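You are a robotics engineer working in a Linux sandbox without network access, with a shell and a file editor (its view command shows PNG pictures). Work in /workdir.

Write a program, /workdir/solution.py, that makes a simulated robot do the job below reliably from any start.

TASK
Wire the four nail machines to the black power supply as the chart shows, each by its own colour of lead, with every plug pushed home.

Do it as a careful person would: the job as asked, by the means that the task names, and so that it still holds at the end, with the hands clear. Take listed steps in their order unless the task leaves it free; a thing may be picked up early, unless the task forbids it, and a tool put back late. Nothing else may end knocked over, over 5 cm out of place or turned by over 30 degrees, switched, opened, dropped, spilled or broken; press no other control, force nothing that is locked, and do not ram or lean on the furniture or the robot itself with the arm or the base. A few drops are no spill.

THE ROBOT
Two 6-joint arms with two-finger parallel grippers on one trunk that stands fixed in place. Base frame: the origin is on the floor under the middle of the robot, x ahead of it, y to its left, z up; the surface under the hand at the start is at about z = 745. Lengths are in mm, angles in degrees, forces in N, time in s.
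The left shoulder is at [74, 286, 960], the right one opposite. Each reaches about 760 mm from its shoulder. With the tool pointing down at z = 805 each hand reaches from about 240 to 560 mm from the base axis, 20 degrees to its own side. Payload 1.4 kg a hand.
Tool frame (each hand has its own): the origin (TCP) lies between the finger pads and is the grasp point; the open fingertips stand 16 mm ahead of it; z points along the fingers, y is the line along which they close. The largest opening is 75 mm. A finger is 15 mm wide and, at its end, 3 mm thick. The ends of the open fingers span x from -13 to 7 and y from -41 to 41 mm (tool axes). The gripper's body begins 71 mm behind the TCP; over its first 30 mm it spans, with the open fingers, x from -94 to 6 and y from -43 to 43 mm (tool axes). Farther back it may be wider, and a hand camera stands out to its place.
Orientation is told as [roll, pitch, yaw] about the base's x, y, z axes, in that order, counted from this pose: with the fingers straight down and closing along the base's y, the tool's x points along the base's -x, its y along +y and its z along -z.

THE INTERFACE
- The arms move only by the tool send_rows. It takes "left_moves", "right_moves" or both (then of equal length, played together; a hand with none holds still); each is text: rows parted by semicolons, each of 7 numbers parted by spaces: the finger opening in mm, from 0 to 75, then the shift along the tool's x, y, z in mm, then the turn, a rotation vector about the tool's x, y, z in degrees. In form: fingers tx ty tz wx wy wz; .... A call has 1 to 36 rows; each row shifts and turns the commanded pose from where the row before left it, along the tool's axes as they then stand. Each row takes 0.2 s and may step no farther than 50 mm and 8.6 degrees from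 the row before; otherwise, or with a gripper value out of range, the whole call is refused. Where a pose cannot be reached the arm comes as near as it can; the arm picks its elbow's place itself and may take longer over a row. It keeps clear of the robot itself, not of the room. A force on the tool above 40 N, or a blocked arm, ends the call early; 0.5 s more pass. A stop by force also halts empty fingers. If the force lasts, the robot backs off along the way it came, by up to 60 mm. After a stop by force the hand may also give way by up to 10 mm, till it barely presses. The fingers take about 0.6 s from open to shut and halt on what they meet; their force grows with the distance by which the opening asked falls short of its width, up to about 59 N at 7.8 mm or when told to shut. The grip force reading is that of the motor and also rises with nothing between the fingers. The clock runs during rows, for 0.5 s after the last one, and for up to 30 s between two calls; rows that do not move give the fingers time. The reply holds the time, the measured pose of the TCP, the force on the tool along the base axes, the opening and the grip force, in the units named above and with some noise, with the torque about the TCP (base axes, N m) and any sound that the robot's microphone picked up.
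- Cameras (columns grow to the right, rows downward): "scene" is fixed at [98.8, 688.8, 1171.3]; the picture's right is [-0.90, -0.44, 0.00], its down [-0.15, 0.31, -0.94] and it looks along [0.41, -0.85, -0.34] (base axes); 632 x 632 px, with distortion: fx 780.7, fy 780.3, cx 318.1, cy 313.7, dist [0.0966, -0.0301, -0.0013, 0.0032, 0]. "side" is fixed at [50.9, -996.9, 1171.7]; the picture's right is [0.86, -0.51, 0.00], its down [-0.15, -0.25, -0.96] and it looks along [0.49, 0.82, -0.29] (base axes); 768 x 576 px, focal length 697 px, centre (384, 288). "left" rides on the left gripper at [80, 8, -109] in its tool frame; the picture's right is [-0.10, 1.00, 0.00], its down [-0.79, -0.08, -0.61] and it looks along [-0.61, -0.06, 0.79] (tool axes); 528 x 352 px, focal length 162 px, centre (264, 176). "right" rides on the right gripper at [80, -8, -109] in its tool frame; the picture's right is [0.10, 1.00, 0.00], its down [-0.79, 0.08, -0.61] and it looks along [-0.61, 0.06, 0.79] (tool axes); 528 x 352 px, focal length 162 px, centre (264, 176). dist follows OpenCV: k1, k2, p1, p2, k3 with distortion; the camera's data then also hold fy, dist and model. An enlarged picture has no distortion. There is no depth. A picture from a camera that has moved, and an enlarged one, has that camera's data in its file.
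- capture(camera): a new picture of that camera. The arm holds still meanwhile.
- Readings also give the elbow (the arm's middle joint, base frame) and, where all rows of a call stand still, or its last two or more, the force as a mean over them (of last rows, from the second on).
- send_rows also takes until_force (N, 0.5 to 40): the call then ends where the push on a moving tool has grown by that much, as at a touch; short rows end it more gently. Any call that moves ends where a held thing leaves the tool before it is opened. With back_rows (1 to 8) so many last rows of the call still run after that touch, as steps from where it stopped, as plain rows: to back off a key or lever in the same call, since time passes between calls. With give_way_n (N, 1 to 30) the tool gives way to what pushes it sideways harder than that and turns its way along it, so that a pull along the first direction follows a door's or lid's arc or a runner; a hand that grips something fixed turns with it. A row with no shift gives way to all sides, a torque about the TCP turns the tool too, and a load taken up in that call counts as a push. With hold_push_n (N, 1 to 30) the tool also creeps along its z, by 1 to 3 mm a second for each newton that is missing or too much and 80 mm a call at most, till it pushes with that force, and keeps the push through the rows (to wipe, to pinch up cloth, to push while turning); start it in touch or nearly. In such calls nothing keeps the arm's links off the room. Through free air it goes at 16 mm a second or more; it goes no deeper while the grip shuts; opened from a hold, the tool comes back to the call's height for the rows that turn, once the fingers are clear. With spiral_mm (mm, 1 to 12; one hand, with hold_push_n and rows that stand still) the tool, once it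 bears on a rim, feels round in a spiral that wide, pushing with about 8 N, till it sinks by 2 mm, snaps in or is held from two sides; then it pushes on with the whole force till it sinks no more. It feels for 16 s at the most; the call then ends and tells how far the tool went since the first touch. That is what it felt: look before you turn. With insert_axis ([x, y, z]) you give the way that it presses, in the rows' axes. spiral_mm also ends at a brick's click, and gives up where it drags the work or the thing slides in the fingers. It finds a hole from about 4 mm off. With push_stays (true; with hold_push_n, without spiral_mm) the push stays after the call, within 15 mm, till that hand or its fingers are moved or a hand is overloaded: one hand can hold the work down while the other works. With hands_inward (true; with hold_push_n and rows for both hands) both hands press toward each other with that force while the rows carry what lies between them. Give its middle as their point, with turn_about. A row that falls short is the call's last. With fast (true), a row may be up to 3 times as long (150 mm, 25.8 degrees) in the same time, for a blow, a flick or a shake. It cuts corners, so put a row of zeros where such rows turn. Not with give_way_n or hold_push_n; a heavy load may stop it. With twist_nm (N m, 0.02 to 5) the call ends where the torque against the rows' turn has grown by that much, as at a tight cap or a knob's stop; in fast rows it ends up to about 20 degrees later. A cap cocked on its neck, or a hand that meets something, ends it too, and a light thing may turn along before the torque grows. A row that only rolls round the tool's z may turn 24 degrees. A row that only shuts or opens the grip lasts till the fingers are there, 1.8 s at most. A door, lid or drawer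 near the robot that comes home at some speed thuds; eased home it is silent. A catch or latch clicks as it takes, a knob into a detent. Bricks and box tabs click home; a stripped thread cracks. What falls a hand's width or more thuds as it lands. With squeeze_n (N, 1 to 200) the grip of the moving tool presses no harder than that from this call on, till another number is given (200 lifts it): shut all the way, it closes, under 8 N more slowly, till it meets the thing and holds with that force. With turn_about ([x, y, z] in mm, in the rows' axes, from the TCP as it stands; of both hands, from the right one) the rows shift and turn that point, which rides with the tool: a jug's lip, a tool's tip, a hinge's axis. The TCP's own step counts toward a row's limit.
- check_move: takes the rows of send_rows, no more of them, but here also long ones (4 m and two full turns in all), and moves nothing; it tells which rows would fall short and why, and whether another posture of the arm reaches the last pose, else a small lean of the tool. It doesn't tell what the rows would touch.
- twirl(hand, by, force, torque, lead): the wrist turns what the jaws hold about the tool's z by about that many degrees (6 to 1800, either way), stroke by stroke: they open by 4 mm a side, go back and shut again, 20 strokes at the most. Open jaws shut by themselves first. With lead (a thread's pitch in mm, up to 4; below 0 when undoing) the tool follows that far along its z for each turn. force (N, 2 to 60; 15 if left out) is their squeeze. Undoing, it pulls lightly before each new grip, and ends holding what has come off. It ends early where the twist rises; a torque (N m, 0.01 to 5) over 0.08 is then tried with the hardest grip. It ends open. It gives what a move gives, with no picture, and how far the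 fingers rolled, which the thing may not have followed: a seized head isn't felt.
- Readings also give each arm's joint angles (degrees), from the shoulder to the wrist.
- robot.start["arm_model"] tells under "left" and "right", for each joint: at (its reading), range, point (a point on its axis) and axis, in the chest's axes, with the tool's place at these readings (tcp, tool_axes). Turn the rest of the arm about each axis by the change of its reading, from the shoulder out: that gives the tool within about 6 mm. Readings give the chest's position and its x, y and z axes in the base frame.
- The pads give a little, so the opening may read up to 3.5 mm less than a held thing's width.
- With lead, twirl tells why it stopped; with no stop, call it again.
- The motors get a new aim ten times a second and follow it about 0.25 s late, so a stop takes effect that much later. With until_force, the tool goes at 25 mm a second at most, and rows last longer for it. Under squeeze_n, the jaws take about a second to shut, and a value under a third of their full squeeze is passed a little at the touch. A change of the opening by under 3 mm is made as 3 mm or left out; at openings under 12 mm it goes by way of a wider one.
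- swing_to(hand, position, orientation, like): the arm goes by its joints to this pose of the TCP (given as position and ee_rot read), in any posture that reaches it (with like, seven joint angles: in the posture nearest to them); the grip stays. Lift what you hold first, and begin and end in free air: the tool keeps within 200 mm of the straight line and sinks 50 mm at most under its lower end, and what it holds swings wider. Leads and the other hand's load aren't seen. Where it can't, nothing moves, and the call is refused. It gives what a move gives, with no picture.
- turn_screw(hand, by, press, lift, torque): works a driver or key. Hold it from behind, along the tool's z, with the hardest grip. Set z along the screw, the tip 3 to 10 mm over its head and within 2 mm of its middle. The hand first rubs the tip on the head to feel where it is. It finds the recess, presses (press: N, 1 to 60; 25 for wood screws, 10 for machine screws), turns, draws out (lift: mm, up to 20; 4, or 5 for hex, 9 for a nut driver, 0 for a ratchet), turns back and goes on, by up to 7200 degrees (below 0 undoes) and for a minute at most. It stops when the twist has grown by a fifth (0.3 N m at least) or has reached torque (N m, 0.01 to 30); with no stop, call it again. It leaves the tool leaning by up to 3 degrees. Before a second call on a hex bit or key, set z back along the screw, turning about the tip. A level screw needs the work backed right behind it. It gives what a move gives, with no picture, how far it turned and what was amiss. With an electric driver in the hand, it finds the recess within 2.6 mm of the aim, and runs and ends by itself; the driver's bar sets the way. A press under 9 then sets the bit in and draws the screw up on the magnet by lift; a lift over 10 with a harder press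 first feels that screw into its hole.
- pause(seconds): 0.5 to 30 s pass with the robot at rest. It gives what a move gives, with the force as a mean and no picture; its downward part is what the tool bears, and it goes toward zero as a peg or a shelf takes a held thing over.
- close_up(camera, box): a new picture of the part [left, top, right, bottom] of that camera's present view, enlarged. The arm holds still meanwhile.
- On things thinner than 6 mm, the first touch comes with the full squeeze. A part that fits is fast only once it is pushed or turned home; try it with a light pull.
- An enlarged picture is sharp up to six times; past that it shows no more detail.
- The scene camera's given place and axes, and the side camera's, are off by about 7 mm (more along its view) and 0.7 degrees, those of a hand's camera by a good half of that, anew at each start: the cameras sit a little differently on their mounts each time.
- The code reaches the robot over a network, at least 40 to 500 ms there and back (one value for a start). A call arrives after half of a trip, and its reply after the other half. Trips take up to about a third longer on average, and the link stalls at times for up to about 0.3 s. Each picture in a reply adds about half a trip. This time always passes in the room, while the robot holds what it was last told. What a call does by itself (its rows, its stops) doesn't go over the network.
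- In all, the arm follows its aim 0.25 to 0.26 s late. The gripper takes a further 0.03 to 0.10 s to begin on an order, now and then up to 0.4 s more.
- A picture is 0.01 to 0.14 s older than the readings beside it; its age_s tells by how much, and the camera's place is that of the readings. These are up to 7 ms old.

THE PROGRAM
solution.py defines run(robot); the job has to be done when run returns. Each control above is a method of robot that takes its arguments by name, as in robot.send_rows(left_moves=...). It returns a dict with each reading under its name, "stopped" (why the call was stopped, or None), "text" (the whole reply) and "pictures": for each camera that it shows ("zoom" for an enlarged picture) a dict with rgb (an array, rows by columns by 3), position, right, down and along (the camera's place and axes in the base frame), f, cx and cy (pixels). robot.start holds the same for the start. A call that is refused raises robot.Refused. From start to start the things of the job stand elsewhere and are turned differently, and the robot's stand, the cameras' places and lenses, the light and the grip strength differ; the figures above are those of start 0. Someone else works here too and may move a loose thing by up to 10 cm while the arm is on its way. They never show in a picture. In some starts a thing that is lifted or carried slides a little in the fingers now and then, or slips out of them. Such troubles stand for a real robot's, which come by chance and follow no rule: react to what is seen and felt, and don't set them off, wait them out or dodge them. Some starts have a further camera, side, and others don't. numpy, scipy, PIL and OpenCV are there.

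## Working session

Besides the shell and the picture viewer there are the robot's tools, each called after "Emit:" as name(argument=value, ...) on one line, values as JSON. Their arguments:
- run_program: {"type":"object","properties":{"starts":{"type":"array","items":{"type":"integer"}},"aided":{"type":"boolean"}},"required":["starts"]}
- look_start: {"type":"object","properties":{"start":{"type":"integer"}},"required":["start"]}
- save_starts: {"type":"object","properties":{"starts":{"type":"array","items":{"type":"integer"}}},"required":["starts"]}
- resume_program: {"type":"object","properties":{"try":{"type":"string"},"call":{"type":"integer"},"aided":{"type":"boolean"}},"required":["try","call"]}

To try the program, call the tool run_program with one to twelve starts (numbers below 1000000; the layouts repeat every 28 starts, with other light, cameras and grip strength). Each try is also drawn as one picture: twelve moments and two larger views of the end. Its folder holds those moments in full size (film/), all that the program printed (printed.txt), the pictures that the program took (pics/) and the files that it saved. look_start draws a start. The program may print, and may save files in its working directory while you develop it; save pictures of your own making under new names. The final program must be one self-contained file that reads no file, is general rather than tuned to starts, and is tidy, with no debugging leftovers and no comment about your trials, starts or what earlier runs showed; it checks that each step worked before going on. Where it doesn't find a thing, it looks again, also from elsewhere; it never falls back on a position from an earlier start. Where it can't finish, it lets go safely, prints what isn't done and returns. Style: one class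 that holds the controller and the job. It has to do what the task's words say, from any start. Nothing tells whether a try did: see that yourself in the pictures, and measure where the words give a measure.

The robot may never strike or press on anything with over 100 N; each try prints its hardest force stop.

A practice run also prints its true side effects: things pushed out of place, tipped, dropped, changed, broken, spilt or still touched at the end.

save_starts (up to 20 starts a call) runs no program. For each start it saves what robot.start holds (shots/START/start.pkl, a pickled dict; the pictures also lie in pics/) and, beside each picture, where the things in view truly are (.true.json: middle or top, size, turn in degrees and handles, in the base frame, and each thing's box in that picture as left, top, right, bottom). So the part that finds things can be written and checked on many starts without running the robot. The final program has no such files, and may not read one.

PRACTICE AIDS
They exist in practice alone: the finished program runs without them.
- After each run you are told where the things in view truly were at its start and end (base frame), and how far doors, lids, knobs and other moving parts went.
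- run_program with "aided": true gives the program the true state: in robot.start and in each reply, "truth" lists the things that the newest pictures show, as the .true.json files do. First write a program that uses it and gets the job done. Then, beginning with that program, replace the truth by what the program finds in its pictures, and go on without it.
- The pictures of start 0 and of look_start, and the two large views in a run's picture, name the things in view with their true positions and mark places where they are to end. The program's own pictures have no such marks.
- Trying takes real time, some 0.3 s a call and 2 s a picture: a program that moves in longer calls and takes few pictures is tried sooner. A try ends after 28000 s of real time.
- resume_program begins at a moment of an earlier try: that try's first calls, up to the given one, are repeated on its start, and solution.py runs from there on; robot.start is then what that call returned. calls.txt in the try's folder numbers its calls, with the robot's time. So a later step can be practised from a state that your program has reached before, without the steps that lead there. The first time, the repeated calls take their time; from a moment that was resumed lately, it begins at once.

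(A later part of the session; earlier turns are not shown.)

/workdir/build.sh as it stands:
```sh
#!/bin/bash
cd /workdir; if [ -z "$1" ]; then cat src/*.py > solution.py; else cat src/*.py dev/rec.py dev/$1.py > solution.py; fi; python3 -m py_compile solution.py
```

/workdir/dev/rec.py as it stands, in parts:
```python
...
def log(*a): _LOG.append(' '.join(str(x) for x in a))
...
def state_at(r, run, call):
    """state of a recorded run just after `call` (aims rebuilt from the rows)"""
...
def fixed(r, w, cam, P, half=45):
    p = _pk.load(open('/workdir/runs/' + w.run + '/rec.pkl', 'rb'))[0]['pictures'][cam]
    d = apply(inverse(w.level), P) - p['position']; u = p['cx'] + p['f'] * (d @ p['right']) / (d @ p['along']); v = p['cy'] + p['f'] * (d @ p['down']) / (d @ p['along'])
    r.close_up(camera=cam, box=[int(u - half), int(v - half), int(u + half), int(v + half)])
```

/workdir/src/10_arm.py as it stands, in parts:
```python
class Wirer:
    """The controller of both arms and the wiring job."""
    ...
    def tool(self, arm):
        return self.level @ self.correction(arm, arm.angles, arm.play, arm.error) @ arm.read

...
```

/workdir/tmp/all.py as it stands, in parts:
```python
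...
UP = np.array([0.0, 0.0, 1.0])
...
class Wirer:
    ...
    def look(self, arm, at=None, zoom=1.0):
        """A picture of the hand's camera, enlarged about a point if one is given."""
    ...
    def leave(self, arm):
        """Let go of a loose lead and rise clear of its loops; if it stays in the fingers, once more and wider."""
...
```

```bash
cd /workdir && cat src/30_plugs.py src/40_plan.py
```

```text
    # ---- plugs

    @staticmethod
    def outline(view, shoulder, axis):
        """Points on a plug's silhouette: their places along the axis, the points, and outward normals."""
        side = unit(np.cross(axis, view.camera[:3, 3] - shoulder))
        angles = np.linspace(0, 2 * np.pi, 40, endpoint=False)
        circle = np.outer(np.cos(angles), side) + np.outer(np.sin(angles), np.cross(axis, side))
        hulls, kept = [], []
        for part in (BODY, RELIEF):
            points = np.concatenate([shoulder + along * axis + radius * circle for along, radius in part])
            hulls.append(points[cv2.convexHull(project(view, points).astype(np.float32), returnPoints=False)[:, 0]])
        for hull, cover, count in zip(hulls, hulls[::-1], (72, 28)):
            loop = np.vstack([hull, hull[:1]])
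            way = np.r_[0, np.cumsum(np.linalg.norm(np.diff(project(view, loop), axis=0), axis=1))]
            points = np.array([np.interp(np.arange(count) * way[-1] / count, way, c) for c in loop.T]).T
            pixels = project(view, points)
            normals = unit((np.roll(pixels, -1, 0) - np.roll(pixels, 1, 0))[:, ::-1] * [1, -1])
            normals *= np.sign(np.sum(normals * (pixels - pixels.mean(0))))
            cover = project(view, cover).astype(np.float32)
            gap = np.array([-cv2.pointPolygonTest(cover, tuple(pixel), True) for pixel in pixels])
            along = (points - shoulder) @ axis
            keep = (gap > way[-1] / count / 2) & (along > RELIEF[1][0] + 0.5)
            kept.append((along[keep], points[keep], normals[keep]))
        return [np.concatenate(column) for column in zip(*kept)]

    def fit_plug(self, views, colour, shoulder, axis, doubt, slack=0.4, search=(4, 3, 2, 1.5, 1.2, 1.2)):
        """Fit a plug's silhouette to its paint's edges in some views.

        doubt is how far the first guess may be off: along the axis, sideways and upward in mm, then in yaw
        and pitch in degrees. Every view but the first may be out of place by slack.
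        """
        maps = [cv2.GaussianBlur(strength(view.rgb, LEADS[colour]), (0, 0), 0.7) for view in views]
        covers = [cabled(view.rgb, colour) for view in views]
        left = unit(np.cross(UP, axis))
        frame = np.array([axis, left, np.cross(axis, left)])
        spread = np.r_[doubt[:3], np.radians(doubt[3:]), [1e-3] * 3, [slack] * (3 * len(views) - 3)]
        state = np.zeros(len(spread))
        for span in search:
            place, way = shoulder + state[:3] @ frame, unit(axis + state[3:5] @ frame[1:])
            normal, pull, scores = np.diag(spread ** -2), -state / spread ** 2, []
            for k, (view, paint, cover) in enumerate(zip(views, maps, covers)):
                own = slice(5 + 3 * k, 8 + 3 * k)
                along, points, outward = self.outline(view, place + state[own], way)
                pixels = project(view, points)
                gain = np.array([np.sum((project(view, points + d) - pixels) * outward, 1) for d in np.eye(3)]).T
                size = np.linalg.norm(gain, axis=1)
                steps = np.arange(-span - 0.5, span + 0.51, 0.125)
                values = sample(paint, pixels[:, None] + (outward * size[:, None])[:, None] * steps[:, None])
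                falls = values[:, :-8] - values[:, 8:]
                best = (falls * (1 - 0.4 * (steps[4:-4] / span) ** 2)).argmax(1)
                off = np.array([summit(fall, index) for fall, index in zip(falls, best)]) * 0.125 - span
                level = max(0.1, np.median(values[:, 0])) * np.minimum(1, size / 3)
                shown = 1 - sample(cover, (pixels - outward * size[:, None])[None])[0]
                clear = shown * np.clip(falls[np.arange(len(best)), best] / level * 4 - 0.6, 0, 1)
                weight = clear / (1 + (off / (0.3 * span)) ** 2) ** 2 / (0.35 ** 2 + (0.5 / size) ** 2)
                slope = np.zeros((len(off), len(state)))
                slope[:, own] = gain / size[:, None]
                slope[:, :3] = slope[:, own] @ frame.T
                slope[:, 3:5] = slope[:, 1:3] * along[:, None]
                normal += slope.T @ (slope * weight[:, None])
                pull += slope.T @ (off * weight)
                scores.append(np.mean(clear * (np.abs(off) < 0.6 + 0.4 / size)) / max(0.7, shown.mean()))
            state = state + np.linalg.solve(normal, pull)
        return Record(colour=colour, shoulder=shoulder + state[:3] @ frame, axis=unit(axis + state[3:5] @ frame[1:]),
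                      scores=np.array(scores), eye=views[0].camera[:3, 3])

    def spot_plugs(self, view, colour, height=PLUG_RADIUS):
        """The plugs of a colour that a view shows, taken to lie level at a height."""
        eye = view.camera[:3, 3]
        span = np.arange(-1.5 * eye[2] - 60, 1.5 * eye[2] + 60)
        points = grid(np.r_[eye[:2], height], heading(0), heading(90), span, span)
        mask = sample(painted(view.rgb, LEADS[colour]).astype(np.float32), project(view, points)) > 0.5
        cover = cabled(view.rgb, colour)
        mask |= (ndimage.binary_closing(mask, np.ones((3, 3)), 5)
                 & ndimage.binary_dilation(sample(cover, project(view, points)) > 0.3, iterations=2))
        width = cv2.GaussianBlur(cv2.distanceTransform(mask.astype(np.uint8), cv2.DIST_L2, 5), (0, 0), 1.0)
        cores = points[(width > 3.4) & (width == ndimage.maximum_filter(width, 7))]
        paint = np.minimum(1, strength(view.rgb, LEADS[colour]) / 0.18)
        inner = [(a, s) for a in (-3, -10, -18, -25) for s in (-4, 0, 4)] + [(a, 0) for a in (-31, -35, -39, -43)]
        outer = [(a, s) for a in (-3, -14, -25) for s in (-8.5, 8.5)] + [(a, s) for a in (-40, -44) for s in (-5, 5)]
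        guesses = []
        for core in cores:
            axes = np.array([heading(yaw) for yaw in range(0, 360, 12)])[:, None, None]
            ray = unit(core - eye)
            lead = 2.5 + PLUG_RADIUS * np.abs(axes @ ray) / np.sqrt(1 - (axes @ ray) ** 2)
            sides = unit(np.cross(axes, ray))
            shoulders = core + axes * np.arange(2, 25, 3)[:, None, None]

            def held(image, spots, ahead=0):
                along, across = np.array(spots, float).T[..., None]
                pixels = project(view, shoulders + axes * (along + ahead) + sides * across)
                return sample(image, pixels.reshape(-1, len(spots), 2)).mean(1).reshape(pixels.shape[:2])

            score = (held(np.maximum(paint, 0.6 * cover), inner) - 0.5 * held(paint, outer)
                     - 0.5 * held(paint, [(0, -3), (0, 0), (0, 3)], lead[..., None]))
            i, j = np.unravel_index(score.argmax(), score.shape)
            guesses.append((score[i, j], shoulders[i, j, 0], axes[i, 0, 0]))
        plugs = []
        for score, shoulder, axis in sorted(guesses, key=lambda guess: -guess[0])[:12]:
            if score > 0.5 and all(np.linalg.norm(shoulder - 14 * axis - self.middle(plug)) > 11 for plug in plugs):
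                plugs.append(self.fit_plug([view], colour, shoulder, axis, (6, 6, 2, 12, 3)))
        return [plug for plug in plugs if plug.scores[0] > 0.45
                and in_sight(view, project(view, plug.shoulder + np.outer([0, -34], plug.axis))).all()]

    def place_plug(self, views, plug):
        """A plug's true height and pitch, from where views from its sides show what was taken to lie flat."""
        rays = plug.shoulder - np.outer([0, 28], plug.axis) - plug.eye
        heights = np.array([(a, b) for a, b in product(range(3, 40, 2), range(5, 58, 3)) if -12 < b - a < 24])
        shifts = np.array(list(product(range(-8, 9, 4), range(-4, 5, 2)))) @ [plug.axis, np.cross(UP, plug.axis)]
        ends = plug.eye + rays * ((heights - plug.eye[2]) / rays[:, 2])[..., None] + shifts[:, None, None]
        nose, tail = np.moveaxis(ends.reshape(-1, 2, 1, 3), 1, 0)
        middles, axes = (nose + tail) / 2, unit(nose - tail)
        along, across = np.array(list(product((-13, -7, 0, 7, 13), (-5, 0, 5))) + [(-18, 0), (-23, 0)]).T[..., None]
        scores = -middles[:, 0, 2] / 400
        for view in views:
            points = middles + along * axes + across * unit(np.cross(axes, middles - view.camera[:3, 3]))
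            paint = strength(sample(view.rgb, project(view, points)), LEADS[plug.colour])
            scores = scores + np.minimum(1, paint / 0.25).mean(1)
        middle, axis = middles[scores.argmax(), 0], axes[scores.argmax(), 0]
        placed = self.fit_plug(views, plug.colour, middle + 14 * axis, axis, (4, 4, 4, 10, 10), 0.3)
        return self.unless_flat(views[0], placed, plug)

    def unless_flat(self, view, fit, expected):
        """A fitted plug, unless it fits badly and a view plainly shows one lying flat near the expected place."""
        for plug in self.spot_plugs(view, fit.colour) if fit.scores.min() < 0.7 else ():
            near = np.linalg.norm((self.middle(plug) - self.middle(expected))[:2]) < 15
            if near and plug.axis @ expected.axis > 0.9 and plug.scores[0] > max(0.8, fit.scores.min() + 0.25):
                return plug
        return fit

    @staticmethod
    def middle(plug):
        return plug.shoulder + plug.axis * BODY[1][0] / 2


    # ---- choosing the next plug

    def empty(self, colour=None):
        """The sockets that still wait for a plug, from left to right."""
        sockets = [s for s in self.inlets + self.outlets if not s.plug and colour in (None, s.colour)]
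        return sorted(sockets, key=lambda socket: socket.centre @ self.row.right)

    def filled(self, colour=None):
        return [socket for socket in self.inlets + self.outlets if socket.plug and colour in (None, socket.colour)]

    def hover(self, spot):
        """Bring a hand high over a spot on the bench, facing the row; returns its arm, or None."""
        for arm, tilt in product(self.arms[::1 if spot[1] > -80 else -1], (0, 15, 30)):
            goal = pose(attitude(yaw_of(self.row.ahead), tilt), np.r_[spot[:2], 150])
            if self.reach(arm, goal) > 2:
                self.go(arm, goal)
                return arm
        return None

    def scan(self, spread):
        """Views from above of the bench in front of the row, to both sides of its middle."""
        row = self.row
        nearest = min(self.arms, key=lambda arm: np.linalg.norm(self.tool(arm)[:3, 3] - row.middle))
        arms = (self.hover(row.middle - side * spread * row.right - back * row.ahead)
                for side, back in product((nearest.side, -nearest.side), (45, 175)))
        return [self.look(arm, self.tool(arm)[:3, 3] * [1, 1, 0], 1.5) for arm in arms if arm]

    def mosaic(self, views):
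        """One view of the bench from straight above, each part taken from the view that shows it most steeply."""
        row = self.row
        points = grid(row.middle + 3 * UP, row.right, -row.ahead, np.arange(-560, 560), np.arange(-80, 320))
        rgb, eyes, steepest = np.zeros(points.shape, np.uint8), points + 250 * UP, np.zeros(points.shape[:2])
        for view in views:
            pixels = project(view, points)
            steep = in_sight(view, pixels) * unit(view.camera[:3, 3] - points)[..., 2]
            rgb[steep > steepest] = sample(view.rgb, pixels)[steep > steepest]
            eyes[steep > steepest] = view.camera[:3, 3]
            steepest = np.maximum(steepest, steep)
        return Record(rgb=rgb, points=points, eyes=eyes, seen=steepest > 0.6, f=1e5, centre=np.array([560, 80]),
                      camera=pose(np.c_[row.right, -row.ahead, -UP], row.middle + 1e5 * UP))

    def loose_plugs(self, views, colour):
        """The plugs of a colour that lie in front of the row, each as the best view shows it."""
        found, plugs = [], []
        for view in views:
            spotted = self.spot_plugs(view, colour)
            rays = unit(np.reshape([self.middle(plug) - plug.eye for plug in spotted], (-1, 3)))
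            loose = np.ones(len(spotted), bool)
            for socket in self.filled(colour):
                gaps = np.linalg.norm(np.cross(socket.centre - 14 * socket.axis - view.camera[:3, 3], rays), axis=1)
                loose &= gaps > np.clip(gaps.min(initial=40), 12, 40)
            for plug, ray in zip(compress(spotted, loose), rays[loose]):
                place = self.middle(plug) - self.row.middle
                if abs(place @ self.row.right) < 520 and place @ self.row.ahead < 70:
                    found.append((plug.scores[0] - 0.6 * ray[2], plug))
        for _, plug in sorted(found, key=lambda entry: -entry[0]):
            if all(np.linalg.norm(self.middle(plug) - self.middle(other)) > 12 for other in plugs):
                plugs.append(plug)
        return plugs[:len(self.empty(colour))]

    @staticmethod
    def lead_maps(bench, colour):
        """Where the bench shows a lead, where the others, and how likely that lead runs at each place."""
        own, others = np.minimum(1, strength(bench.rgb, LEADS[colour]) / 0.15), cabled(bench.rgb, colour)
        return Record(**vars(bench), colour=colour, own=own, others=others,
                      track=cv2.GaussianBlur(np.maximum(own, 0.3 * others), (0, 0), 1.2))

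    @staticmethod
    def follow(lead, start, yaw, length):
        """Points, a millimetre apart, along a lead from a place and direction on, as far as it shows."""
        path, bends, unseen = [start], np.arange(-32, 33, 4), 0
        while len(path) < length and unseen < 6:
            ways = np.array([heading(yaw + bend) for bend in bends])
            ahead = sample(lead.track, project(lead, path[-1] + ways[:, None] * np.arange(2, 30)[:, None]))
            yaw += bends[np.argmax(ahead[:, :12].mean(1) + 0.3 * ahead.mean(1) - np.abs(bends) / 300)]
            path += [path[-1] + step * heading(yaw) for step in range(1, 6)]
            unseen = (unseen + 1) * (sample(lead.own, project(lead, np.array([path[-5:]]))).mean() < 0.3)
        return np.array(path[:len(path) - 5 * unseen])

    def loose_ends(self, lead, known):
        """Ends of a lead, away from some known places, at which no plug could be made out."""
        mask = lead.seen & painted(lead.rgb, LEADS[lead.colour])
        thick = cv2.distanceTransform(mask.astype(np.uint8), cv2.DIST_L2, 5) > 4
        blobs = ndimage.binary_dilation(thick, iterations=5)
        seeds, ends = lead.points[mask & ~blobs & (lead.track > 0.7)], []
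        while len(seeds) > 60:
            seed = seeds[len(seeds) // 2]
            near = seeds[np.linalg.norm(seeds - seed, axis=1) < 10]
            yaw, halves = yaw_of(np.linalg.svd(near - near.mean(0))[2][0]), []
            for way in (yaw, yaw + 180):
                half = self.follow(lead, seed, way, 600)
                inside = np.cumsum(sample(blobs.astype(np.float32), project(lead, half[None]))[0])
                halves.append(half[inside < 30])
            path = np.concatenate([halves[0][::-1], halves[1]])
            seeds = seeds[np.linalg.norm(seeds[:, None] - np.r_[path[::4], [seed]], axis=2).min(1) > 6]
            for end in (path, path[::-1]) if len(path) > 110 else ():
                if all(np.linalg.norm((end[:60] - place)[:, :2], axis=1).min() > gap for place, gap in known):
                    ends.append(Record(colour=lead.colour, shoulder=end[0], axis=unit(end[0] - end[30]),
                                       scores=[0.0], trail=end))
        return ends

    def holds(self, lead, plug):
        """For each hold along a plug's lead: a plug in line with the lead there, and what other leads do to it."""
        path, found = plug.trail, {}
        hidden = cv2.dilate(lead.others, np.ones((5, 5))) * (cv2.dilate(lead.own, np.ones((3, 3))) < 0.8)
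        under = sample(hidden, project(lead, path[None]))[0] > 0.5
        for k in {-int(style.hold) for style in GRIPS if 8 - style.hold < len(path)}:
            axis = unit((path[k - 8] - path[k + 8]) * [1, 1, 0])
            landing = grid(path[k], axis, np.cross(UP, axis), np.arange(-8, 9), np.arange(-11, 12))
            if (plug.scores[0] and k < 150) or self.overhang(path[k]) < 10:
                found[-k] = Record(colour=plug.colour, shoulder=path[k] + k * axis, axis=axis,
                                   eye=sample(lead.eyes, project(lead, path[k][None, None]).round())[0, 0],
                                   crowding=min(1.0, sample(lead.others, project(lead, landing)).sum() / 50),
                                   pinned=under[:k].any(), covered=under[max(0, k - 8):k + 50].any())
        return found

    @staticmethod
    def grasp(plug, style):
        """The tool's pose for taking a lead, with the fingers' ends just off the bench or past what they take."""
        pitch = np.degrees(np.arcsin(plug.axis[2])) * (style is PLUGGING)
        rotation = (turn(np.radians(style.roll) * plug.axis)
                    @ attitude(yaw_of(plug.axis) + style.flip, style.tilt + pitch - np.clip(pitch, -4, 4)))
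        x, y, z = plug.shoulder + style.hold * plug.axis
        height = max(z - PLUG_RADIUS - 1, np.clip(z - 3.5, -2.5, 0)) + np.abs(rotation[2, :2]) @ [6.5, 8]
        return pose(rotation, [x, y, height] - rotation @ FINGER_END)

    def ease(self, arm, goal, heights=(0, 30, 60)):
        """The least of the joints' room in degrees and the hand's in mm, for coming down to a pose."""
        return min(2 * self.clearance(goal) - 8, *(self.reach(arm, shifted(goal, up * UP)) for up in heights))

    @staticmethod
    def presenting(held, socket, roll, gap):
        """The tool's pose that puts a held plug in line with a socket, its tip a gap short of it."""
        def axes(ahead, up):
            left = unit(np.cross(up, ahead))
            return np.c_[ahead, left, np.cross(ahead, left)]
        rotation = axes(socket.axis, turn(np.radians(roll) * socket.axis) @ UP) @ axes(held.axis, -UP).T
        return pose(rotation, socket.centre - (BARREL + gap) * socket.axis - rotation @ held.shoulder)

    @staticmethod
    def carried(frame, plug):
        """A plug in other axes."""
        return Record(colour=plug.colour, shoulder=apply(frame, plug.shoulder), axis=frame[:3, :3] @ plug.axis)

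    def well_held(self, colour):
        """A plug in tool axes, as it lies in the grip for plugging."""
        plug = Record(colour=colour, shoulder=PLUG_RADIUS * UP, axis=heading(0))
        return self.carried(inverse(self.grasp(plug, PLUGGING)), plug)

    def stance(self, arm, socket):
        """The sideways lean with which an arm can push a plug into a socket, or None."""
        held = self.well_held(socket.colour)
        for run_up, roll in product((20, 12), arm.side * np.array([0, -8, -16, 8, 16])):
            if all(self.reach(arm, self.presenting(held, socket, roll, gap)) > 5 for gap in (-BARREL, run_up)):
                return roll
        return None

    def overhang(self, places):
        """By how much places lie beyond the part of the bench that is safe for a lead."""
        return np.maximum(0, (self.row.middle - places) @ self.row.ahead - APRON)

    def span(self, colour, places):
        """How far places are from the socket that a lead is already in; 0 while it is in none."""
        return sum(np.linalg.norm(places - socket.centre, axis=-1) for socket in self.filled(colour))

    def leeway(self, move):
        """How far from that socket a hold may be taken: no farther than it is, unless its plug lies in plain view."""
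        plug, along = move.plug, move.style.hold
        plain = along == BODY_HOLD or (plug.scores[0] > SURE and self.overhang(plug.shoulder) < 30)
        return max(self.span(plug.colour, plug.trail[-int(along)]), (TETHER + along) * plain)

    def hauling_place(self, move):
        """Where to draw a cable so that its loose end follows and its other end is not pulled; or None."""
        hold, along = move.hold, move.style.hold
        for way, bend in product((160, 130, 100, 70, 45), (30, -30, 0, 60, -60)):
            axis = heading(yaw_of(hold.axis) + bend)
            place = hold.shoulder + along * hold.axis - way * axis
            laid = Record(shoulder=place - along * axis, axis=axis, cost=5 - way / 40)
            if (self.span(hold.colour, place) <= self.leeway(move) and not self.overhang(place)
                    and self.ease(move.arm, self.grasp(laid, move.style)) > 7):
                return laid
        return None

    def resting_place(self, bench, move):
        """Where to lay a plug down so that it can be taken afresh for its socket, and at what cost; or None."""
        row, plug, socket, hold = self.row, move.hold, move.socket, move.style.hold
        takers = [taker for taker in self.arms if self.stance(taker, socket) is not None]
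        room = cv2.distanceTransform((bench.seen & (cabled(bench.rgb) < 0.5)).astype(np.uint8), cv2.DIST_L2, 5)
        places = grid(row.middle + PLUG_RADIUS * UP, row.right, row.ahead,
                      np.arange(-390, 391, 13), np.arange(-164, 20, 13))
        slack = max(self.span(plug.colour, place) for place in (self.middle(plug), socket.centre)) + 40
        basic = (np.linalg.norm(places - self.middle(plug), axis=2) / 150
                 + np.linalg.norm(places - socket.centre, axis=2) / 300
                 + np.maximum(0, self.span(plug.colour, places) - slack) / 40
                 + np.maximum(0, (places - row.middle) @ row.ahead + 30 - hold / 3) / 25)
        options = []
        for yaw in range(-90, 91, 15):
            axis = heading(yaw_of(row.ahead) + yaw)
            free = np.min([sample(room, project(bench, places + along * axis)) + spare
                           for along, spare in ((0, 0), (18, 6), (-18, 6), (-45, 16))], axis=0)
            scatter = np.maximum(0, -hold / 2 - sample(room, project(bench, places + hold / 4 * axis)))
            costs = (basic + np.maximum(0, 28 - free) / 5 + scatter / 15 + abs(yaw) / 90
                     + self.overhang(places - (150 - hold) * axis) / (150 if self.filled(plug.colour) else 10)
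                     + abs(wrap(yaw_of(axis) - yaw_of(plug.axis))) / 250
                     + 2 * self.buried(move.others, places - 60 * axis, move.plug.path[-1]))
            fit = (free > 6) & (self.span(plug.colour, places + (14 + hold) * axis) <= self.leeway(move))
            options += [(cost, place + 14 * axis, axis) for cost, place in zip(costs[fit], places[fit])]
        spring, heights = min(0.8, 0.4 + 0.2 * socket.regrips), {0, max(0, self.dangle(move.style) - 60)}
        for cost, shoulder, axis in sorted(options, key=lambda option: option[0])[:2500]:
            laid = Record(shoulder=shoulder, axis=axis, cost=cost)
            sprung = Record(shoulder=shoulder, axis=heading(yaw_of(axis) + spring * wrap(yaw_of(plug.axis) - yaw_of(axis))))
            goal, lies = self.grasp(laid, move.style), [self.grasp(lie, PLUGGING) for lie in (sprung, laid)]
            if (all(self.ease(move.arm, shifted(goal, up * UP)) > 3 for up in heights)
                    and any(all(self.ease(taker, lie) > 7 for lie in lies) for taker in takers)):
                return laid
        return None

    def failed(self, plug):
        """The picks that went wrong where a plug lies."""
        return [failure for failure in self.failures if np.linalg.norm(failure.place - self.middle(plug)) < 20]

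    def lying(self, views, bench, colour, guess):
        """The loose ends of a lead, each with the path of its cable and the places to hold it."""
        sockets, lead = self.empty(colour), self.lead_maps(bench, colour)
        plugs = self.loose_plugs(views, colour)
        for plug in plugs:
            body = plug.shoulder - np.outer(np.arange(38), plug.axis)
            plug.trail = np.concatenate([body[:-1], self.follow(lead, body[-1], yaw_of(-plug.axis), 280)])
        sure = [(plug.trail[:46][-1], 5) for plug in plugs if plug.scores[0] > SURE]
        ends = []
        if guess and len(sure) < len(sockets) and sockets[0].regrips < 7:
            ends = self.loose_ends(lead, sure + [(socket.centre, 70) for socket in self.filled(colour)])
        for plug in plugs + ends:
            plug.path, plug.holds, plug.twisting = plug.trail[:208], self.holds(lead, plug), None
            free = [-k for k, hold in plug.holds.items() if -k < 150 and hold.crowding < 0.3 and not hold.covered]
            plug.spot = plug.path[max(20, min(free, default=0))]
            self.log("seen", plug.colour, *plug.shoulder[:2].round(), round(yaw_of(plug.axis)), round(plug.scores[0], 2),
                     " ".join(f"{-k}:{h.crowding:.1f}" + "c" * int(h.covered) for k, h in sorted(plug.holds.items())[::-1] if -k in (13, 50, 65, 80, 100, 120, 145)))
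        if len(plugs) == 2:
            right = np.cross(plugs[0].axis + plugs[1].axis, UP)
            for plug, socket in zip(sorted(plugs, key=lambda plug: plug.shoulder @ right), sockets[::-1]):
                plug.twisting = socket
        return plugs + ends

    @staticmethod
    def buried(plugs, start, end):
        """How many of some plugs a cable would crowd that came to lie from start to end."""
        count, way = 0, end - start
        for plug in plugs:
            share = np.clip(np.sum((plug.spot - start) * way, -1) / np.sum(way ** 2, -1), 0, 1)[..., None]
            gap = np.linalg.norm((start + share * way - plug.spot)[..., :2], axis=-1)
            count = count + np.clip((45 - gap) / 30, 0, 1)
        return count

    def moves(self, plug, others):
        """The ways to take a plug to each of its sockets, with their costs.

        Those go first that disturb little, or that save a plug from being swept off the bench.
        """
        sockets, failures = self.empty(plug.colour), self.failed(plug)
        peril = min(12, self.overhang(self.middle(plug) - 50 / len(sockets) * self.row.ahead) / 3)
        for arm, socket in product(self.arms, sockets):
            able, front = self.stance(arm, socket) is not None, socket.centre - 110 * socket.axis
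            drawn = np.linalg.norm(socket.centre - plug.path[-1]) - len(plug.path)
            upset = (6 * self.buried(others, front, plug.path[-1]) + 6 * (socket is plug.twisting)
                     + (drawn / 50 if len(sockets) == 2 else 1.5 + drawn / 200) - peril)
            for style in (style for style in GRIPS if style.hold in plug.holds and (style.haul or plug.scores[0])):
                hold, direct = plug.holds[style.hold], able and style is PLUGGING
                cost = (upset + 40 * np.clip(0.7 - plug.scores[0], 0, 0.25) + 7 * hold.crowding + 8 * hold.covered
                        + (BODY_HOLD - style.hold) / 60 * len(sockets) + style.flip / 180 + abs(style.roll) / 30
                        + (2 + socket.regrips) * (not direct) - 3 * bool(socket.regrips) + 12 * style.haul
                        + sum(0.5 + 2 * (failure.style.hold == style.hold) + 2 * (failure.style == style)
                              for failure in failures))
                yield Record(cost=cost, plug=plug, others=others, hold=hold, arm=arm, style=style, socket=socket,
                             direct=direct, rest=None)

    def choose(self, views, guess):
        """The most promising next move: a plug, its socket, the arm and grip, and where to regrip if need be.

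        With guess, a lead may also be taken near an end whose plug is not made out.
        """
        bench, best, searches = self.mosaic(views), None, 0
        plugs = [plug for colour in LEADS if self.empty(colour) for plug in self.lying(views, bench, colour, guess)]
        sure = [plug for plug in plugs if plug.scores[0] > SURE]
        moves = [move for plug in plugs for move in self.moves(plug, [other for other in sure if other is not plug])]
        for move in sorted(moves, key=lambda move: move.cost):
            if best and move.cost >= best.cost:
                break
            ease = self.ease(move.arm, self.grasp(move.hold, move.style))
            if ease < 1:
                continue
            if move.style.haul:
                move.rest = self.hauling_place(move)
            elif not move.direct and searches <= (6 if best else 24):
                move.rest, searches = self.resting_place(bench, move), searches + 1
            move.cost += max(0, 5 - ease) / 5 + (move.rest.cost - 1 if move.rest else 0)
            if (move.direct or move.rest) and not (best and best.cost <= move.cost):
                best = move
        return best
```

```bash
cd /workdir && cat src/50_act.py src/90_end.py; cat dev/y.py
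```

```text
    # ---- handling a plug

    def both_sides(self, arm, hold, style):
        """Two close views of a hold on a lead from above, one from each side of it."""
        spot, aside = (hold.shoulder + style.hold * hold.axis) * [1, 1, 0], 40 * np.cross(UP, hold.axis)
        yaws = yaw_of(hold.axis) + style.flip, yaw_of(self.row.ahead)
        middles = [pose(attitude(yaw, tilt), spot) @ pose(np.eye(3), [-45, 0, -away])
                   for tilt, away in ((0, 140), (15, 140), (30, 140), (30, 95), (45, 95), (35, 60)) for yaw in yaws]
        middles.append(shifted(self.grasp(hold, style), 60 * UP))
        pairs = [[shifted(middle, side * aside) for side in sides]
                 for sides, middle in product(((-1, 1), (0, 1.5), (0, -1.5)), middles)]
        views = []
        for goal in max(pairs, key=lambda pair: min(3, *(self.ease(arm, goal, (0,)) for goal in pair))):
            self.go(arm, goal)
            views.append(self.look(arm, spot + 10 * UP, 5))
        return views

    def locate_plug(self, arm, views, plug, style):
        """Come down over a loose plug and measure it from close by; None if it isn't there or can't be taken."""
        plug = self.place_plug(views, plug)
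        self.log("placed", plug.shoulder, yaw_of(plug.axis).round(), np.degrees(np.arcsin(plug.axis[2])).round(), plug.scores)
        if plug.scores.max() < 0.5 or plug.shoulder[2] > 28 or self.ease(arm, self.grasp(plug, style)) < -1:
            self.log("pick: not there", plug.scores, self.ease(arm, self.grasp(plug, style)))
            return None
        self.go(arm, shifted(self.grasp(plug, style), 60 * UP))
        views = [self.look(arm, self.middle(plug), 3)]
        fit = self.fit_plug(views, plug.colour, plug.shoulder, plug.axis, (3, 4, 2, 3, 2))
        plug = self.unless_flat(views[0], fit, plug)
        self.move(arm, [shifted(self.grasp(plug, style), 24 * UP)], step=12)
        views.insert(0, self.look(arm, self.middle(plug), 3))
        plug = self.fit_plug(views, plug.colour, plug.shoulder, plug.axis, (3, 4, 2, 3, 2))
        self.log("pick", plug.shoulder, yaw_of(plug.axis).round(), np.degrees(np.arcsin(plug.axis[2])).round(), plug.scores)
        return plug if plug.scores[0] > 0.3 and plug.scores.max() > 0.5 else None

    def locate_cable(self, arm, views, hold, style):
        """Find how high a stretch of cable lies, come down over it and centre on it; None if it isn't there."""
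        def cover(view, spots):
            pixels = project(view, spots[:, None] + np.outer(np.arange(-4, 5), hold.axis))
            paint = painted(view.rgb, LEADS[hold.colour]).astype(np.float32)
            return sample(cv2.GaussianBlur(paint, (0, 0), 4), pixels).mean(1)

        spot, left = hold.shoulder + style.hold * hold.axis, np.cross(UP, hold.axis)
        spots = grid(spot, left, unit(hold.eye - spot), np.arange(-6, 7), np.arange(-3, 75)).reshape(-1, 3)
        scores = np.min([cover(view, spots) for view in views], axis=0) - np.linalg.norm(spots - spot, axis=1) / 300
        self.log("placed cable", spots[scores.argmax()] - spot, scores.max().round(2))
        spot = spots[scores.argmax()] if scores.max() > 0.25 else spot
        hold = Record(colour=hold.colour, shoulder=spot - style.hold * hold.axis, axis=hold.axis)
        if self.ease(arm, self.grasp(hold, style)) < -1:
            return None
        self.go(arm, shifted(self.grasp(hold, style), 35 * UP))
        across = np.arange(-12, 12.1, 0.5)
        scores = cover(self.look(arm, spot, 3), spot + np.outer(across, left)) - np.abs(across) / 60
        self.log("pick cable", across[scores.argmax()], scores.max().round(2))
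        hold.shoulder += across[scores.argmax()] * left
        return hold if scores.max() > 0.25 else None

    @staticmethod
    def dangle(style):
        """The height to which the fingers have to rise for a plug taken by its cable to hang free."""
        return 0 if style.hold == BODY_HOLD or style.haul else min(25 - style.hold, 140)

    def at_fingers(self, view):
        """Where a view shows a lead between the empty fingers, or about those that hold another one."""
        held, ends, across = view.arm.held, apply(view.tool, FINGER_END), view.tool[:3, 1]
        onward = unit(np.cross(across, ends - view.camera[:3, 3]))
        points = grid(ends, across, onward, np.arange(-14, 14, 0.25), np.arange(-40, 40 if held else 3, 0.25))
        patch = cabled(sample(view.rgb, project(view, points)), held and held.colour)
        return ndimage.binary_dilation(ndimage.distance_transform_edt(patch) > 7, iterations=8)

    def lift(self, arm, start):
        """Raise the hand from a pose; False if two pictures on the way show a stray lead coming along."""
        turned = turn(np.radians(np.copysign(14, wrap(yaw_of(self.row.ahead) - yaw_of(-start[:3, 0])))) * UP)
        along = True
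        for goal in (shifted(start, 25 * UP), pose(turned @ start[:3, :3], start[:3, 3] + 50 * UP)):
            if not self.move(arm, [goal]):
                return False
            along = along & self.at_fingers(self.look(arm, apply(self.tool(arm), FINGER_END), 3))
        self.log("  lifted", along.sum() / 16)
        return along.sum() / 16 < 40

    def pick(self, move):
        """Take a lying lead by its plug or cable, draw it back from under other leads and lift it."""
        arm, style, tries = move.arm, move.style, len(self.failed(move.plug))
        by_plug = style.hold == BODY_HOLD
        self.failures.append(Record(place=self.middle(move.plug), style=style))
        arm.opening = OPENING
        views = self.both_sides(arm, move.hold, style)
        hold = (self.locate_plug(arm, views, move.plug, style) if by_plug
                else self.locate_cable(arm, views, move.hold, style))
        if hold is None:
            return False
        goal, axis = self.grasp(hold, style), unit(hold.axis * [1, 1, 0])
        arm.opening = 19 if by_plug else 14
        self.move(arm, [shifted(goal, 17 * UP)], step=10)
        self.creep(arm, shifted(goal, 15 * UP), -UP, 1.5)
        self.creep(arm, goal, -UP, 2.0, pace=6)
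        if np.linalg.norm((self.tool(arm) - goal)[:3, 3]) < (4 if move.direct else 6):
            if not by_plug:
                self.sink(arm)
            self.grip(arm, 0, 2)
        arm.held = self.carried(inverse(self.tool(arm)), hold)
        arm.held.shoulder[1] = arm.held.axis[1] = 0
        self.log("  width", arm.width, (self.tool(arm) - goal)[:3, 3], self.lag(arm))
        least, most = (9.5, 12.5) if by_plug else (1.0, 5.5)
        backs = (50, 35, 25, 15, 8, 0)[int(by_plug) if move.hold.pinned else 3:]
        ends = [shifted(goal, max(8, self.dangle(style) - short) * UP - back * axis)
                for short, back in product((25, 55, 85, 140), backs)]
        end = next((end for end in ends if self.ease(arm, end) > 2), ends[-1])
        above = shifted(goal, (end - goal)[2, 3] * UP)
        if least < arm.width < most and self.move(arm, [above, end][by_plug:], step=8 if by_plug else 20):
            if self.lift(arm, end) or (tries > 2 and arm.width > least):
                self.failures.pop()
                return True
            self.move(arm, [above, shifted(goal, 4 * UP)])
        self.leave(arm)
        return False

    def let_go(self, arm):
        """Open the fingers and draw them out upward."""
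        self.grip(arm, OPENING, 2)
        arm.held = None
        self.nudge(arm, 30 * UP - 15 * self.tool(arm)[:3, 2])

    def leave(self, arm):
        """Let go of a loose lead and rise clear of its loops; if it stays in the fingers, once more and wider."""
        self.let_go(arm)
        low = self.tool(arm)
        rise = next((rise for rise in (90, 70, 50, 30) if self.reach(arm, shifted(low, rise * UP)) > 5), 0)
        for opening in (50, 75):
            if not rise or self.lift(arm, shifted(low, (rise - 50) * UP)) or arm.lost:
                break
            self.move(arm, [low])
            self.grip(arm, opening, 3)
        else:
            self.move(arm, [shifted(low, rise * UP)])
        arm.opening = OPENING

    def lay_down(self, arm, rest, style):
        """Put the held plug on the bench at rest, or where it is if its lead won't go that far."""
        if arm.width > 1:
            goal, hang = self.grasp(rest, style), self.dangle(style)
            starts = [shifted(goal, max(12, hang) * UP + lead * hang * rest.axis) for lead in (0.6, 0.3, 0)]
            start = next((start for start in starts if self.ease(arm, start) > 0), starts[-1])
            if not (self.go(arm, start) and self.move(arm, [shifted(goal, 12 * UP)])) and arm.width > 1:
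                here = self.tool(arm)
                goal = shifted(here, (goal - here)[2, 3] * UP)
                while self.clearance(goal) < 8:
                    goal = shifted(goal, -10 * self.row.ahead)
                self.move(arm, [shifted(goal, (here - goal)[2, 3] * UP), shifted(goal, 12 * UP)])
            if arm.width > 1:
                self.creep(arm, shifted(goal, UP), -UP, 6, pace=8)
        self.leave(arm)

    def inspect(self, arm, socket, roll):
        """Measure the held plug and the socket in one picture through the fingers; False if either is not seen."""
        aside = 0.35 * (arm.mount[1, 3] + arm.error[7])
        for gap, drop in ((28, 10), (20, 8), (36, 14), (14, 8)):
            goal = self.presenting(arm.held, socket, roll, gap)
            goal = shifted(goal, aside * goal[:3, 1] - drop * UP)
            if self.reach(arm, goal) < 2:
                continue
            close = np.linalg.norm((goal - self.tool(arm))[:3, 3]) < 45
            if not (self.move(arm, [goal], step=10) if close else self.go(arm, goal)) or arm.width < 8.5:
                return False
            self.creep(arm, goal, socket.axis, 2.0)
            view = self.look(arm, (socket.centre + apply(self.tool(arm), self.middle(arm.held))) / 2, 4)
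            plug = self.carried(view.tool, arm.held)
            plug = self.fit_plug([view], plug.colour, plug.shoulder, plug.axis, (2, 1, 3, 1, 8))
            spots = self.rings(view, socket.centre, socket.axis, 7, 7, 3)
            held = self.carried(inverse(view.tool), plug)
            self.log("  inspect", held.shoulder, held.axis, plug.scores, [(round(a, 2), b - socket.centre) for a, b in spots])
            if plug.scores[0] > 0.55:
                arm.held = held
                if spots and spots[0][0] > 0.5:
                    socket.centre = spots[0][1]
                    return True
        return False

    def press(self, arm, socket):
        """Push the held plug straight in, harder and harder; True once it is heard to snap home."""
        def depth(force):
            return (apply(self.tool(arm), arm.held.shoulder) - socket.centre) @ socket.axis + BARREL - FLEX * force

        def rest():
            return shifted(touch, self.level[:3, :3].T @ socket.axis * np.clip(depths[-1] - depths[0], 0, BARREL))

        touch = shifted(arm.aim, -self.level[:3, :3].T @ socket.axis * max(0, self.lag(arm) @ socket.axis - 3))
        depths = [depth(0)]
        for force in (3, 7, 11, 14, 16, 18, 20, 21.5):
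            aim = self.bearing(arm, rest(), socket.centre, force * socket.axis)
            if np.linalg.norm(difference(aim, rest())[1]) > np.radians(37):
                break
            moved = self.send(arm, line(arm.aim, aim, 12))
            depths.append(depth(force))
            if "snap" in self.heard or not moved or (force > 10 and depths[-1] - depths[1] < 1.5 and depths[-1] < 3.5):
                break
        self.send(arm, line(arm.aim, rest(), 12) + [rest()])
        self.log("  press", force, "snap" in self.heard, np.round(depths, 1), self.offs(arm, socket), np.degrees(np.linalg.norm(difference(aim, rest())[1])).round())
        return "snap" in self.heard

    def seat(self, arm, socket):
        """Press the held plug home and let go of it; False if it didn't snap and was drawn out again.

        A plug that sticks short of home is taken farther back and pressed anew.
        """
        for _ in range(3):
            socket.home = self.press(arm, socket)
            if socket.home:
                break
            place = self.tool(arm)
            self.nudge(arm, -(self.lag(arm) @ socket.axis + 12) * socket.axis)
            self.log("  withdraw", self.lag(arm), arm.width)
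            if arm.width < 8.5 or self.lag(arm) @ socket.axis > -8:
                return False
            self.nudge(arm, 10 * socket.axis)
            self.grip(arm, 18, 2)
            self.creep(arm, shifted(place, -4 * socket.axis), -socket.axis, 1.0)
            self.grip(arm, 0, 2)
            arm.held = self.carried(inverse(self.tool(arm)) @ place, arm.held)
            if arm.width < 8.5:
                return False
        socket.plug = True
        self.let_go(arm)
        return True

    def plug_in(self, arm, socket):
        """Bring the held plug home in a socket; where that fails, lay it down in front of it."""
        roll = self.stance(arm, socket)
        for left, up in ((0, 0), (0, 0), (0, -2), (0, 2), (2, 0), (-2, 0)):
            if arm.width < 8.5 or not self.inspect(arm, socket, roll):
                break
            offset, self.heard = left * np.cross(UP, socket.axis) + up * UP, ""
            goals = [shifted(self.presenting(arm.held, socket, roll, gap), offset) for gap in (16, 8, 3, -2)]
            if not (self.move(arm, goals[:2], step=8) and self.creep(arm, goals[2], socket.axis, 0.8)
                    and self.creep(arm, goals[3], socket.axis, 1.3, pace=1.5)):
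                break
            self.log("  touch", self.offs(arm, socket), (arm.aim - arm.read)[:3, 3])
            if self.seat(arm, socket):
                return True
            self.move(arm, goals[:1], step=6)
        self.lay_down(arm, Record(shoulder=socket.centre - 70 * socket.axis, axis=socket.axis), PLUGGING)
        return False

    def offs(self, arm, socket):
        return np.array([socket.axis, np.cross(UP, socket.axis), UP]) @ (apply(self.tool(arm), arm.held.shoulder) - socket.centre)

    def seated(self, socket):
        """The plug that a look from above shows in a socket, or that two show at its height nearby; or None."""
        earlier = []
        for aside in (0, 70, -70):
            arm = self.hover(socket.centre - 10 * self.row.ahead + aside * self.row.right)
            if arm is None:
                continue
            view = self.look(arm, socket.centre - 14 * socket.axis, 3)
            plug = self.fit_plug([view], socket.colour, socket.centre - 2 * socket.axis, socket.axis, (5, 4, 0.3, 4, 3))
            self.log("  review", socket.name, np.array([socket.axis, np.cross(UP, socket.axis), UP]) @ (plug.shoulder - socket.centre), plug.axis - socket.axis, plug.scores)
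            aside = np.linalg.norm(np.cross(plug.shoulder - socket.centre, socket.axis))
            if plug.scores[0] > SURE and (socket.plug or aside < 4):
                return plug
            plugs = self.spot_plugs(view, socket.colour, socket.centre[2]) if socket.plug else []
            for plug, other in product(plugs, earlier):
                if np.linalg.norm(plug.shoulder - other.shoulder) < 4:
                    return plug
            earlier += plugs
        return None

    def mend(self, arm, socket):
        """After a failure at a socket: push home a plug that was left in it, or else look where the socket is."""
        plug, roll = self.seated(socket), self.stance(arm, socket)
        if plug is None or roll is None:
            self.find_again(socket)
            return
        gap = (socket.centre - plug.shoulder) @ socket.axis - BARREL
        goal, arm.opening = self.presenting(self.well_held(socket.colour), socket, roll, gap), OPENING
        self.log("  MEND", gap)
        self.go(arm, shifted(goal, 25 * UP))
        self.creep(arm, goal, -UP, 1.5, pace=6)
        self.grip(arm, 0, 2)
        arm.held, self.heard = self.well_held(socket.colour), ""
        if arm.width < 8.5 or not self.seat(arm, socket):
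            self.plug_in(arm, socket)

    # ---- the job

    def review(self, sockets):
        """Look whether plugs are still in their sockets and these in their places; False if one had to be revised."""
        unchanged = True
        for socket in sorted(sockets, key=lambda socket: socket.centre @ self.row.right):
            plug = self.seated(socket)
            if plug is None and self.find_again(socket):
                socket.plug = unchanged = False
            elif plug and np.linalg.norm(plug.shoulder - socket.centre) > 12:
                self.relocate(socket, plug.shoulder, plug.axis)
                unchanged = False
        return unchanged

    def next_move(self):
        """Look over the bench, and farther afield if no plug is plain to see, for the next thing to do."""
        views, move = [], None
        for spread in (150, 330, 60):
            guess = bool(views)
            views += self.scan(spread)
            move = self.choose(views, guess)
            if move and (guess or move.plug.scores[0] > SURE):
                break
        return move

    def wire(self):
        """Plug in one plug after the other, till a review finds them all in place."""
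        for _ in range(60):
            self.ck()
            move = self.next_move()
            if move is None:
                return
            self.log("MOVE", move.plug.colour, move.plug.shoulder.round(), move.socket.name, move.arm.name, vars(move.style),
                     round(move.cost, 1), move.rest and (move.rest.shoulder.round(), round(yaw_of(move.rest.axis))))
            in_doubt = self.span(move.plug.colour, move.plug.shoulder) < 90
            if (in_doubt and not self.review(self.filled(move.plug.colour))) or not self.pick(move):
                continue
            if not move.direct:
                move.socket.regrips += 1
                self.lay_down(move.arm, move.rest, move.style)
            elif not self.plug_in(move.arm, move.socket):
                self.mend(move.arm, move.socket)
            if self.strained or not self.empty():
                self.review(self.filled())
                self.strained = False
            if not self.empty():
                return

    def work(self):
        try:
            if self.survey():
                self.wire()
        except self.robot.Refused as refusal:
            print(f"The robot refused a call: {refusal}")
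        for arm in self.arms:
            if arm.held:
                self.lay_down(arm, Record(shoulder=self.row.middle - 90 * self.row.ahead, axis=self.row.ahead), PLUGGING)
            self.park(arm)
        if not self.voltages:
            print("Not done: the machines, the supply or the chart could not be made out.")
            return
        for socket in self.inlets + self.outlets:
            if not (socket.plug and socket.home):
                print(f"Not done: the {socket.colour} lead is not home in the {socket.name}.")


def run(robot):
    Wirer(robot).work()
def main(r):
    w = state_at(r, RUN, CALL); w.run = RUN; w.failures = []; w.strained = False
    for a in w.arms: a.lost = True
    lift = w.lift
    def spy(arm, start):
        ok = lift(arm, start); fixed(r, w, 'scene', w.tool(arm)[:3, 3] - 40 * UP, 170); return ok
    Wirer.lift = staticmethod(spy)
    w.wire(); w.ck(); w.scan(150)
    for a in w.arms: w.park(a)
RUN, CALL = '026_start80', 743
```

```bash
cd /workdir && cat dev/x.py; cat dev/rec.py; grep -n "lifted\|MOVE" runs/026_start69/printed.txt | cut -c1-170 | head -50
```

```text
def main(r):
    w = Wirer(r); w.work()
    if w.row:
        w.ck(); w.scan(150)
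        for a in w.arms: w.park(a)


import pickle as _pk, time as _tm, traceback as _tb
np.set_printoptions(precision=2, suppress=True, linewidth=200)
_LOG = []
def log(*a): _LOG.append(' '.join(str(x) for x in a))
class Rec:
    def __init__(s, robot):
        s.r = robot; s.start = robot.start; s.Refused = robot.Refused; s.calls = []; s.last = robot.start
    def __getattr__(s, name):
        def f(**k):
            r = getattr(s.r, name)(**k)
            c = dict(r); c['pictures'] = {n: {a: (cv2.imencode('.png', b)[1] if a == 'rgb' else b) for a, b in p.items()} for n, p in r['pictures'].items()}
            s.calls.append((name, k, c)); s.last = r
            if r['stopped']: log('  STOP', len(s.calls), r['stopped'])
            return r
        return f
def run(robot):
    r = Rec(robot)
    try: main(r)
    except Exception: log(_tb.format_exc()); print(_tb.format_exc()[-150:])
    _pk.dump((robot.start, r.calls), open('rec.pkl', 'wb'))
    open('log.txt', 'w').write('\n'.join(_LOG) + '\n')
def ck(w, name, **extra):
    d = {k: v for k, v in w.__dict__.items() if k not in ('robot', 'views', 'links')}
    log('CK', name, len(w.robot.calls))
    _pk.dump((d, extra), open(f'ck_{name}.pkl', 'wb'))
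def load(r, path):
    w = Wirer.__new__(Wirer); w.__dict__, extra = _pk.load(open('/workdir/runs/' + path, 'rb'))
    w.robot = r; w.views = []; w.links = []
    if 'left_position' in r.start: w.take(r.start)
    return w, Record(**extra)
def extra_text(r):
    return [l for l in r.last['text'].split('\n') if not l.startswith(('t:', 'left', 'right', 'chest'))]
def truth(r, name):
    return [(t['centre'], t.get('yaw'), t.get('tilt')) for t in r.last.get('truth', []) if t['name'] == name]
np.set_printoptions(legacy='1.25')
Wirer.log = lambda s, *a: log(len(s.robot.calls), *a)
Wirer.ck = lambda s: ck(s, len(s.robot.calls))
def state_at(r, run, call):
    """state of a recorded run just after `call` (aims rebuilt from the rows)"""
    import glob, re
    n = max(c for c in (int(re.findall(r'ck_(\d+)', f)[0]) for f in glob.glob(f'/workdir/runs/{run}/ck_[0-9]*.pkl')) if c <= call)
    w, _ = load(r, f'{run}/ck_{n}.pkl')
    for nm, k, c in _pk.load(open(f'/workdir/runs/{run}/rec.pkl', 'rb'))[1][n:call]:
        if nm == 'send_rows':
            w.take(c); a = w.arms['right_moves' in k]
            for row in k[a.name + '_moves'].split(';'):
                v = np.array(row.split(), float); a.opening = v[0]; a.aim = a.aim @ pose(turn(np.radians(v[4:])), v[1:4])
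            if c['stopped'] or 'out of reach' in c['text']: a.aim = a.read
    return w
def fixed(r, w, cam, P, half=45):
    p = _pk.load(open('/workdir/runs/' + w.run + '/rec.pkl', 'rb'))[0]['pictures'][cam]
    d = apply(inverse(w.level), P) - p['position']; u = p['cx'] + p['f'] * (d @ p['right']) / (d @ p['along']); v = p['cy'] + p['f'] * (d @ p['down']) / (d @ p['along'])
    r.close_up(camera=cam, box=[int(u - half), int(v - half), int(u + half), int(v + half)])
```

```bash
cd /workdir && grep -n "lifted\|MOVE\|width" runs/026_start69/log.txt | cut -c1-190 | sed -n 1,40p; sed -n 432,452p runs/026_start69/calls.txt | cut -c1-130
```

```text
13:93 MOVE green [355.  81.   6.] dust fan left {'hold': -13.0, 'flip': 0, 'tilt': 35.0, 'roll': 0, 'haul': False} -0.1 None
16:107   width 10.8 [ 0.07 -0.81  0.56] [-0.76 -0.83 -1.41]
17:112   lifted 0.0
29:143 MOVE red [426. -94.   4.] outlet 4 right {'hold': -13.0, 'flip': 0, 'tilt': 35.0, 'roll': 0, 'haul': False} 1.3 None
32:157   width 10.8 [ 0.53 -0.07  0.88] [-0.83  0.48 -1.61]
33:162   lifted 0.0
44:194 MOVE blue [ 353. -221.    3.] brush cleaner right {'hold': -13.0, 'flip': 0, 'tilt': 35.0, 'roll': 0, 'haul': False} -1.4 None
47:210   width 10.8 [0.51 1.65 0.68] [-1.7  -0.28 -1.65]
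48:215   lifted 0.0
58:250 MOVE green [313.  80.   5.] outlet 3 left {'hold': -13.0, 'flip': 0, 'tilt': 35.0, 'roll': 0, 'haul': False} 7.9 None
61:264   width 10.8 [-0.62 -0.2   0.78] [-0.25 -0.66 -1.12]
62:269   lifted 0.0
71:307 MOVE yellow [457. -18.   5.] outlet 2 left {'hold': -13.0, 'flip': 0, 'tilt': 5, 'roll': 0, 'haul': False} 8.8 (array([385., -24.,   6.]), -60)
79:321 MOVE red [390. -75.   4.] nail drill right {'hold': -13.0, 'flip': 0, 'tilt': 35.0, 'roll': 0, 'haul': False} 10.2 (array([405., -38.,   6.]), 0)
82:335   width 18.5 [3.45 4.07 6.46] [ -5.75  -5.48 -11.74]
83:341   lifted 19.6875
89:350 MOVE yellow [416. -15.   4.] outlet 2 left {'hold': -13.0, 'flip': 0, 'tilt': 35.0, 'roll': 0, 'haul': False} 10.2 None
92:364   width 10.8 [0.17 0.3  0.42] [ 0.01 -0.25 -1.92]
93:369   lifted 0.0
101:404 MOVE yellow [456. -27.   6.] wax warmer left {'hold': -65, 'flip': 0, 'tilt': 8, 'roll': 18, 'haul': False} 13.8 (array([444.,  27.,   6.]), 0)
104:420   width 2.4 [-1.09 -0.74 -3.67] [ 0.28 -1.1  -3.18]
105:429   lifted 0.0
106:446   lifted 168.375
107:452   lifted 195.75
108:458   lifted 210.5625
113:467 MOVE yellow [499.   5.   6.] wax warmer right {'hold': -13.0, 'flip': 180, 'tilt': 25, 'roll': 0, 'haul': False} 6.1 (array([ 432., -299.,    6.]), -75)
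117:487   width 11.2 [-0.73  1.34  0.18] [-0.59  1.59 -2.79]
118:492   lifted 0.0
119:518   lifted 9.8125
124:527 MOVE blue [ 303. -240.    5.] outlet 1 right {'hold': -13.0, 'flip': 0, 'tilt': 35.0, 'roll': 0, 'haul': False} 9.3 None
127:544   width 10.8 [0.97 0.16 0.87] [-0.98  2.17 -2.79]
128:549   lifted 0.0
135:588 MOVE red [395. -66.   6.] nail drill right {'hold': -120, 'flip': 0, 'tilt': 5, 'roll': 0, 'haul': False} 8.8 (array([424.,  65.,   6.]), 60)
138:605   width 2.4 [0.74 0.96 0.26] [-1.6   1.6  -5.31]
139:618   lifted 0.0
140:641   lifted 0.0
144:650 MOVE red [423.  59.   3.] nail drill left {'hold': -13.0, 'flip': 0, 'tilt': 25, 'roll': 0, 'haul': False} 3.1 (array([445., 157.,   6.]), 0)
147:665   width 10.8 [-0.45  0.54 -0.29] [ 1.83  2.38 -0.22]
148:670   lifted 0.0
149:686   lifted 0.0
432 655.9 s send_rows
433 657.2 s send_rows
434 658.6 s send_rows
435 659.5 s send_rows
436 660.4 s send_rows
437 661.3 s send_rows
438 662.2 s send_rows
439 663.4 s send_rows
440 664.3 s send_rows
441 670.2 s send_rows
442 672.7 s send_rows
443 673.8 s send_rows
444 674.0 s close_up
445 675.5 s send_rows
446 675.7 s close_up
447 677.3 s send_rows
448 678.9 s send_rows
449 680.6 s send_rows
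450 680.8 s close_up
451 682.3 s send_rows
452 682.5 s close_up
```

```bash
cd /workdir && cat > dev/y.py <<'E'
def main(r):
    w = state_at(r, RUN, CALL); w.run = RUN; w.failures = []; w.strained = False
    lift = w.lift
    def spy(arm, start):
        ok = lift(arm, start); log('lift', ok, arm.width)
        try: fixed(r, w, 'scene', w.tool(arm)[:3, 3] - 40 * UP, 110)
        except Exception: pass
        return ok
    Wirer.lift = staticmethod(spy)
    w.leave(w.arms[0]); w.look(w.arms[0]); r.capture(camera='scene')
RUN, CALL = '026_start69', 440
E
./build.sh y
```

```text
(no output)
```

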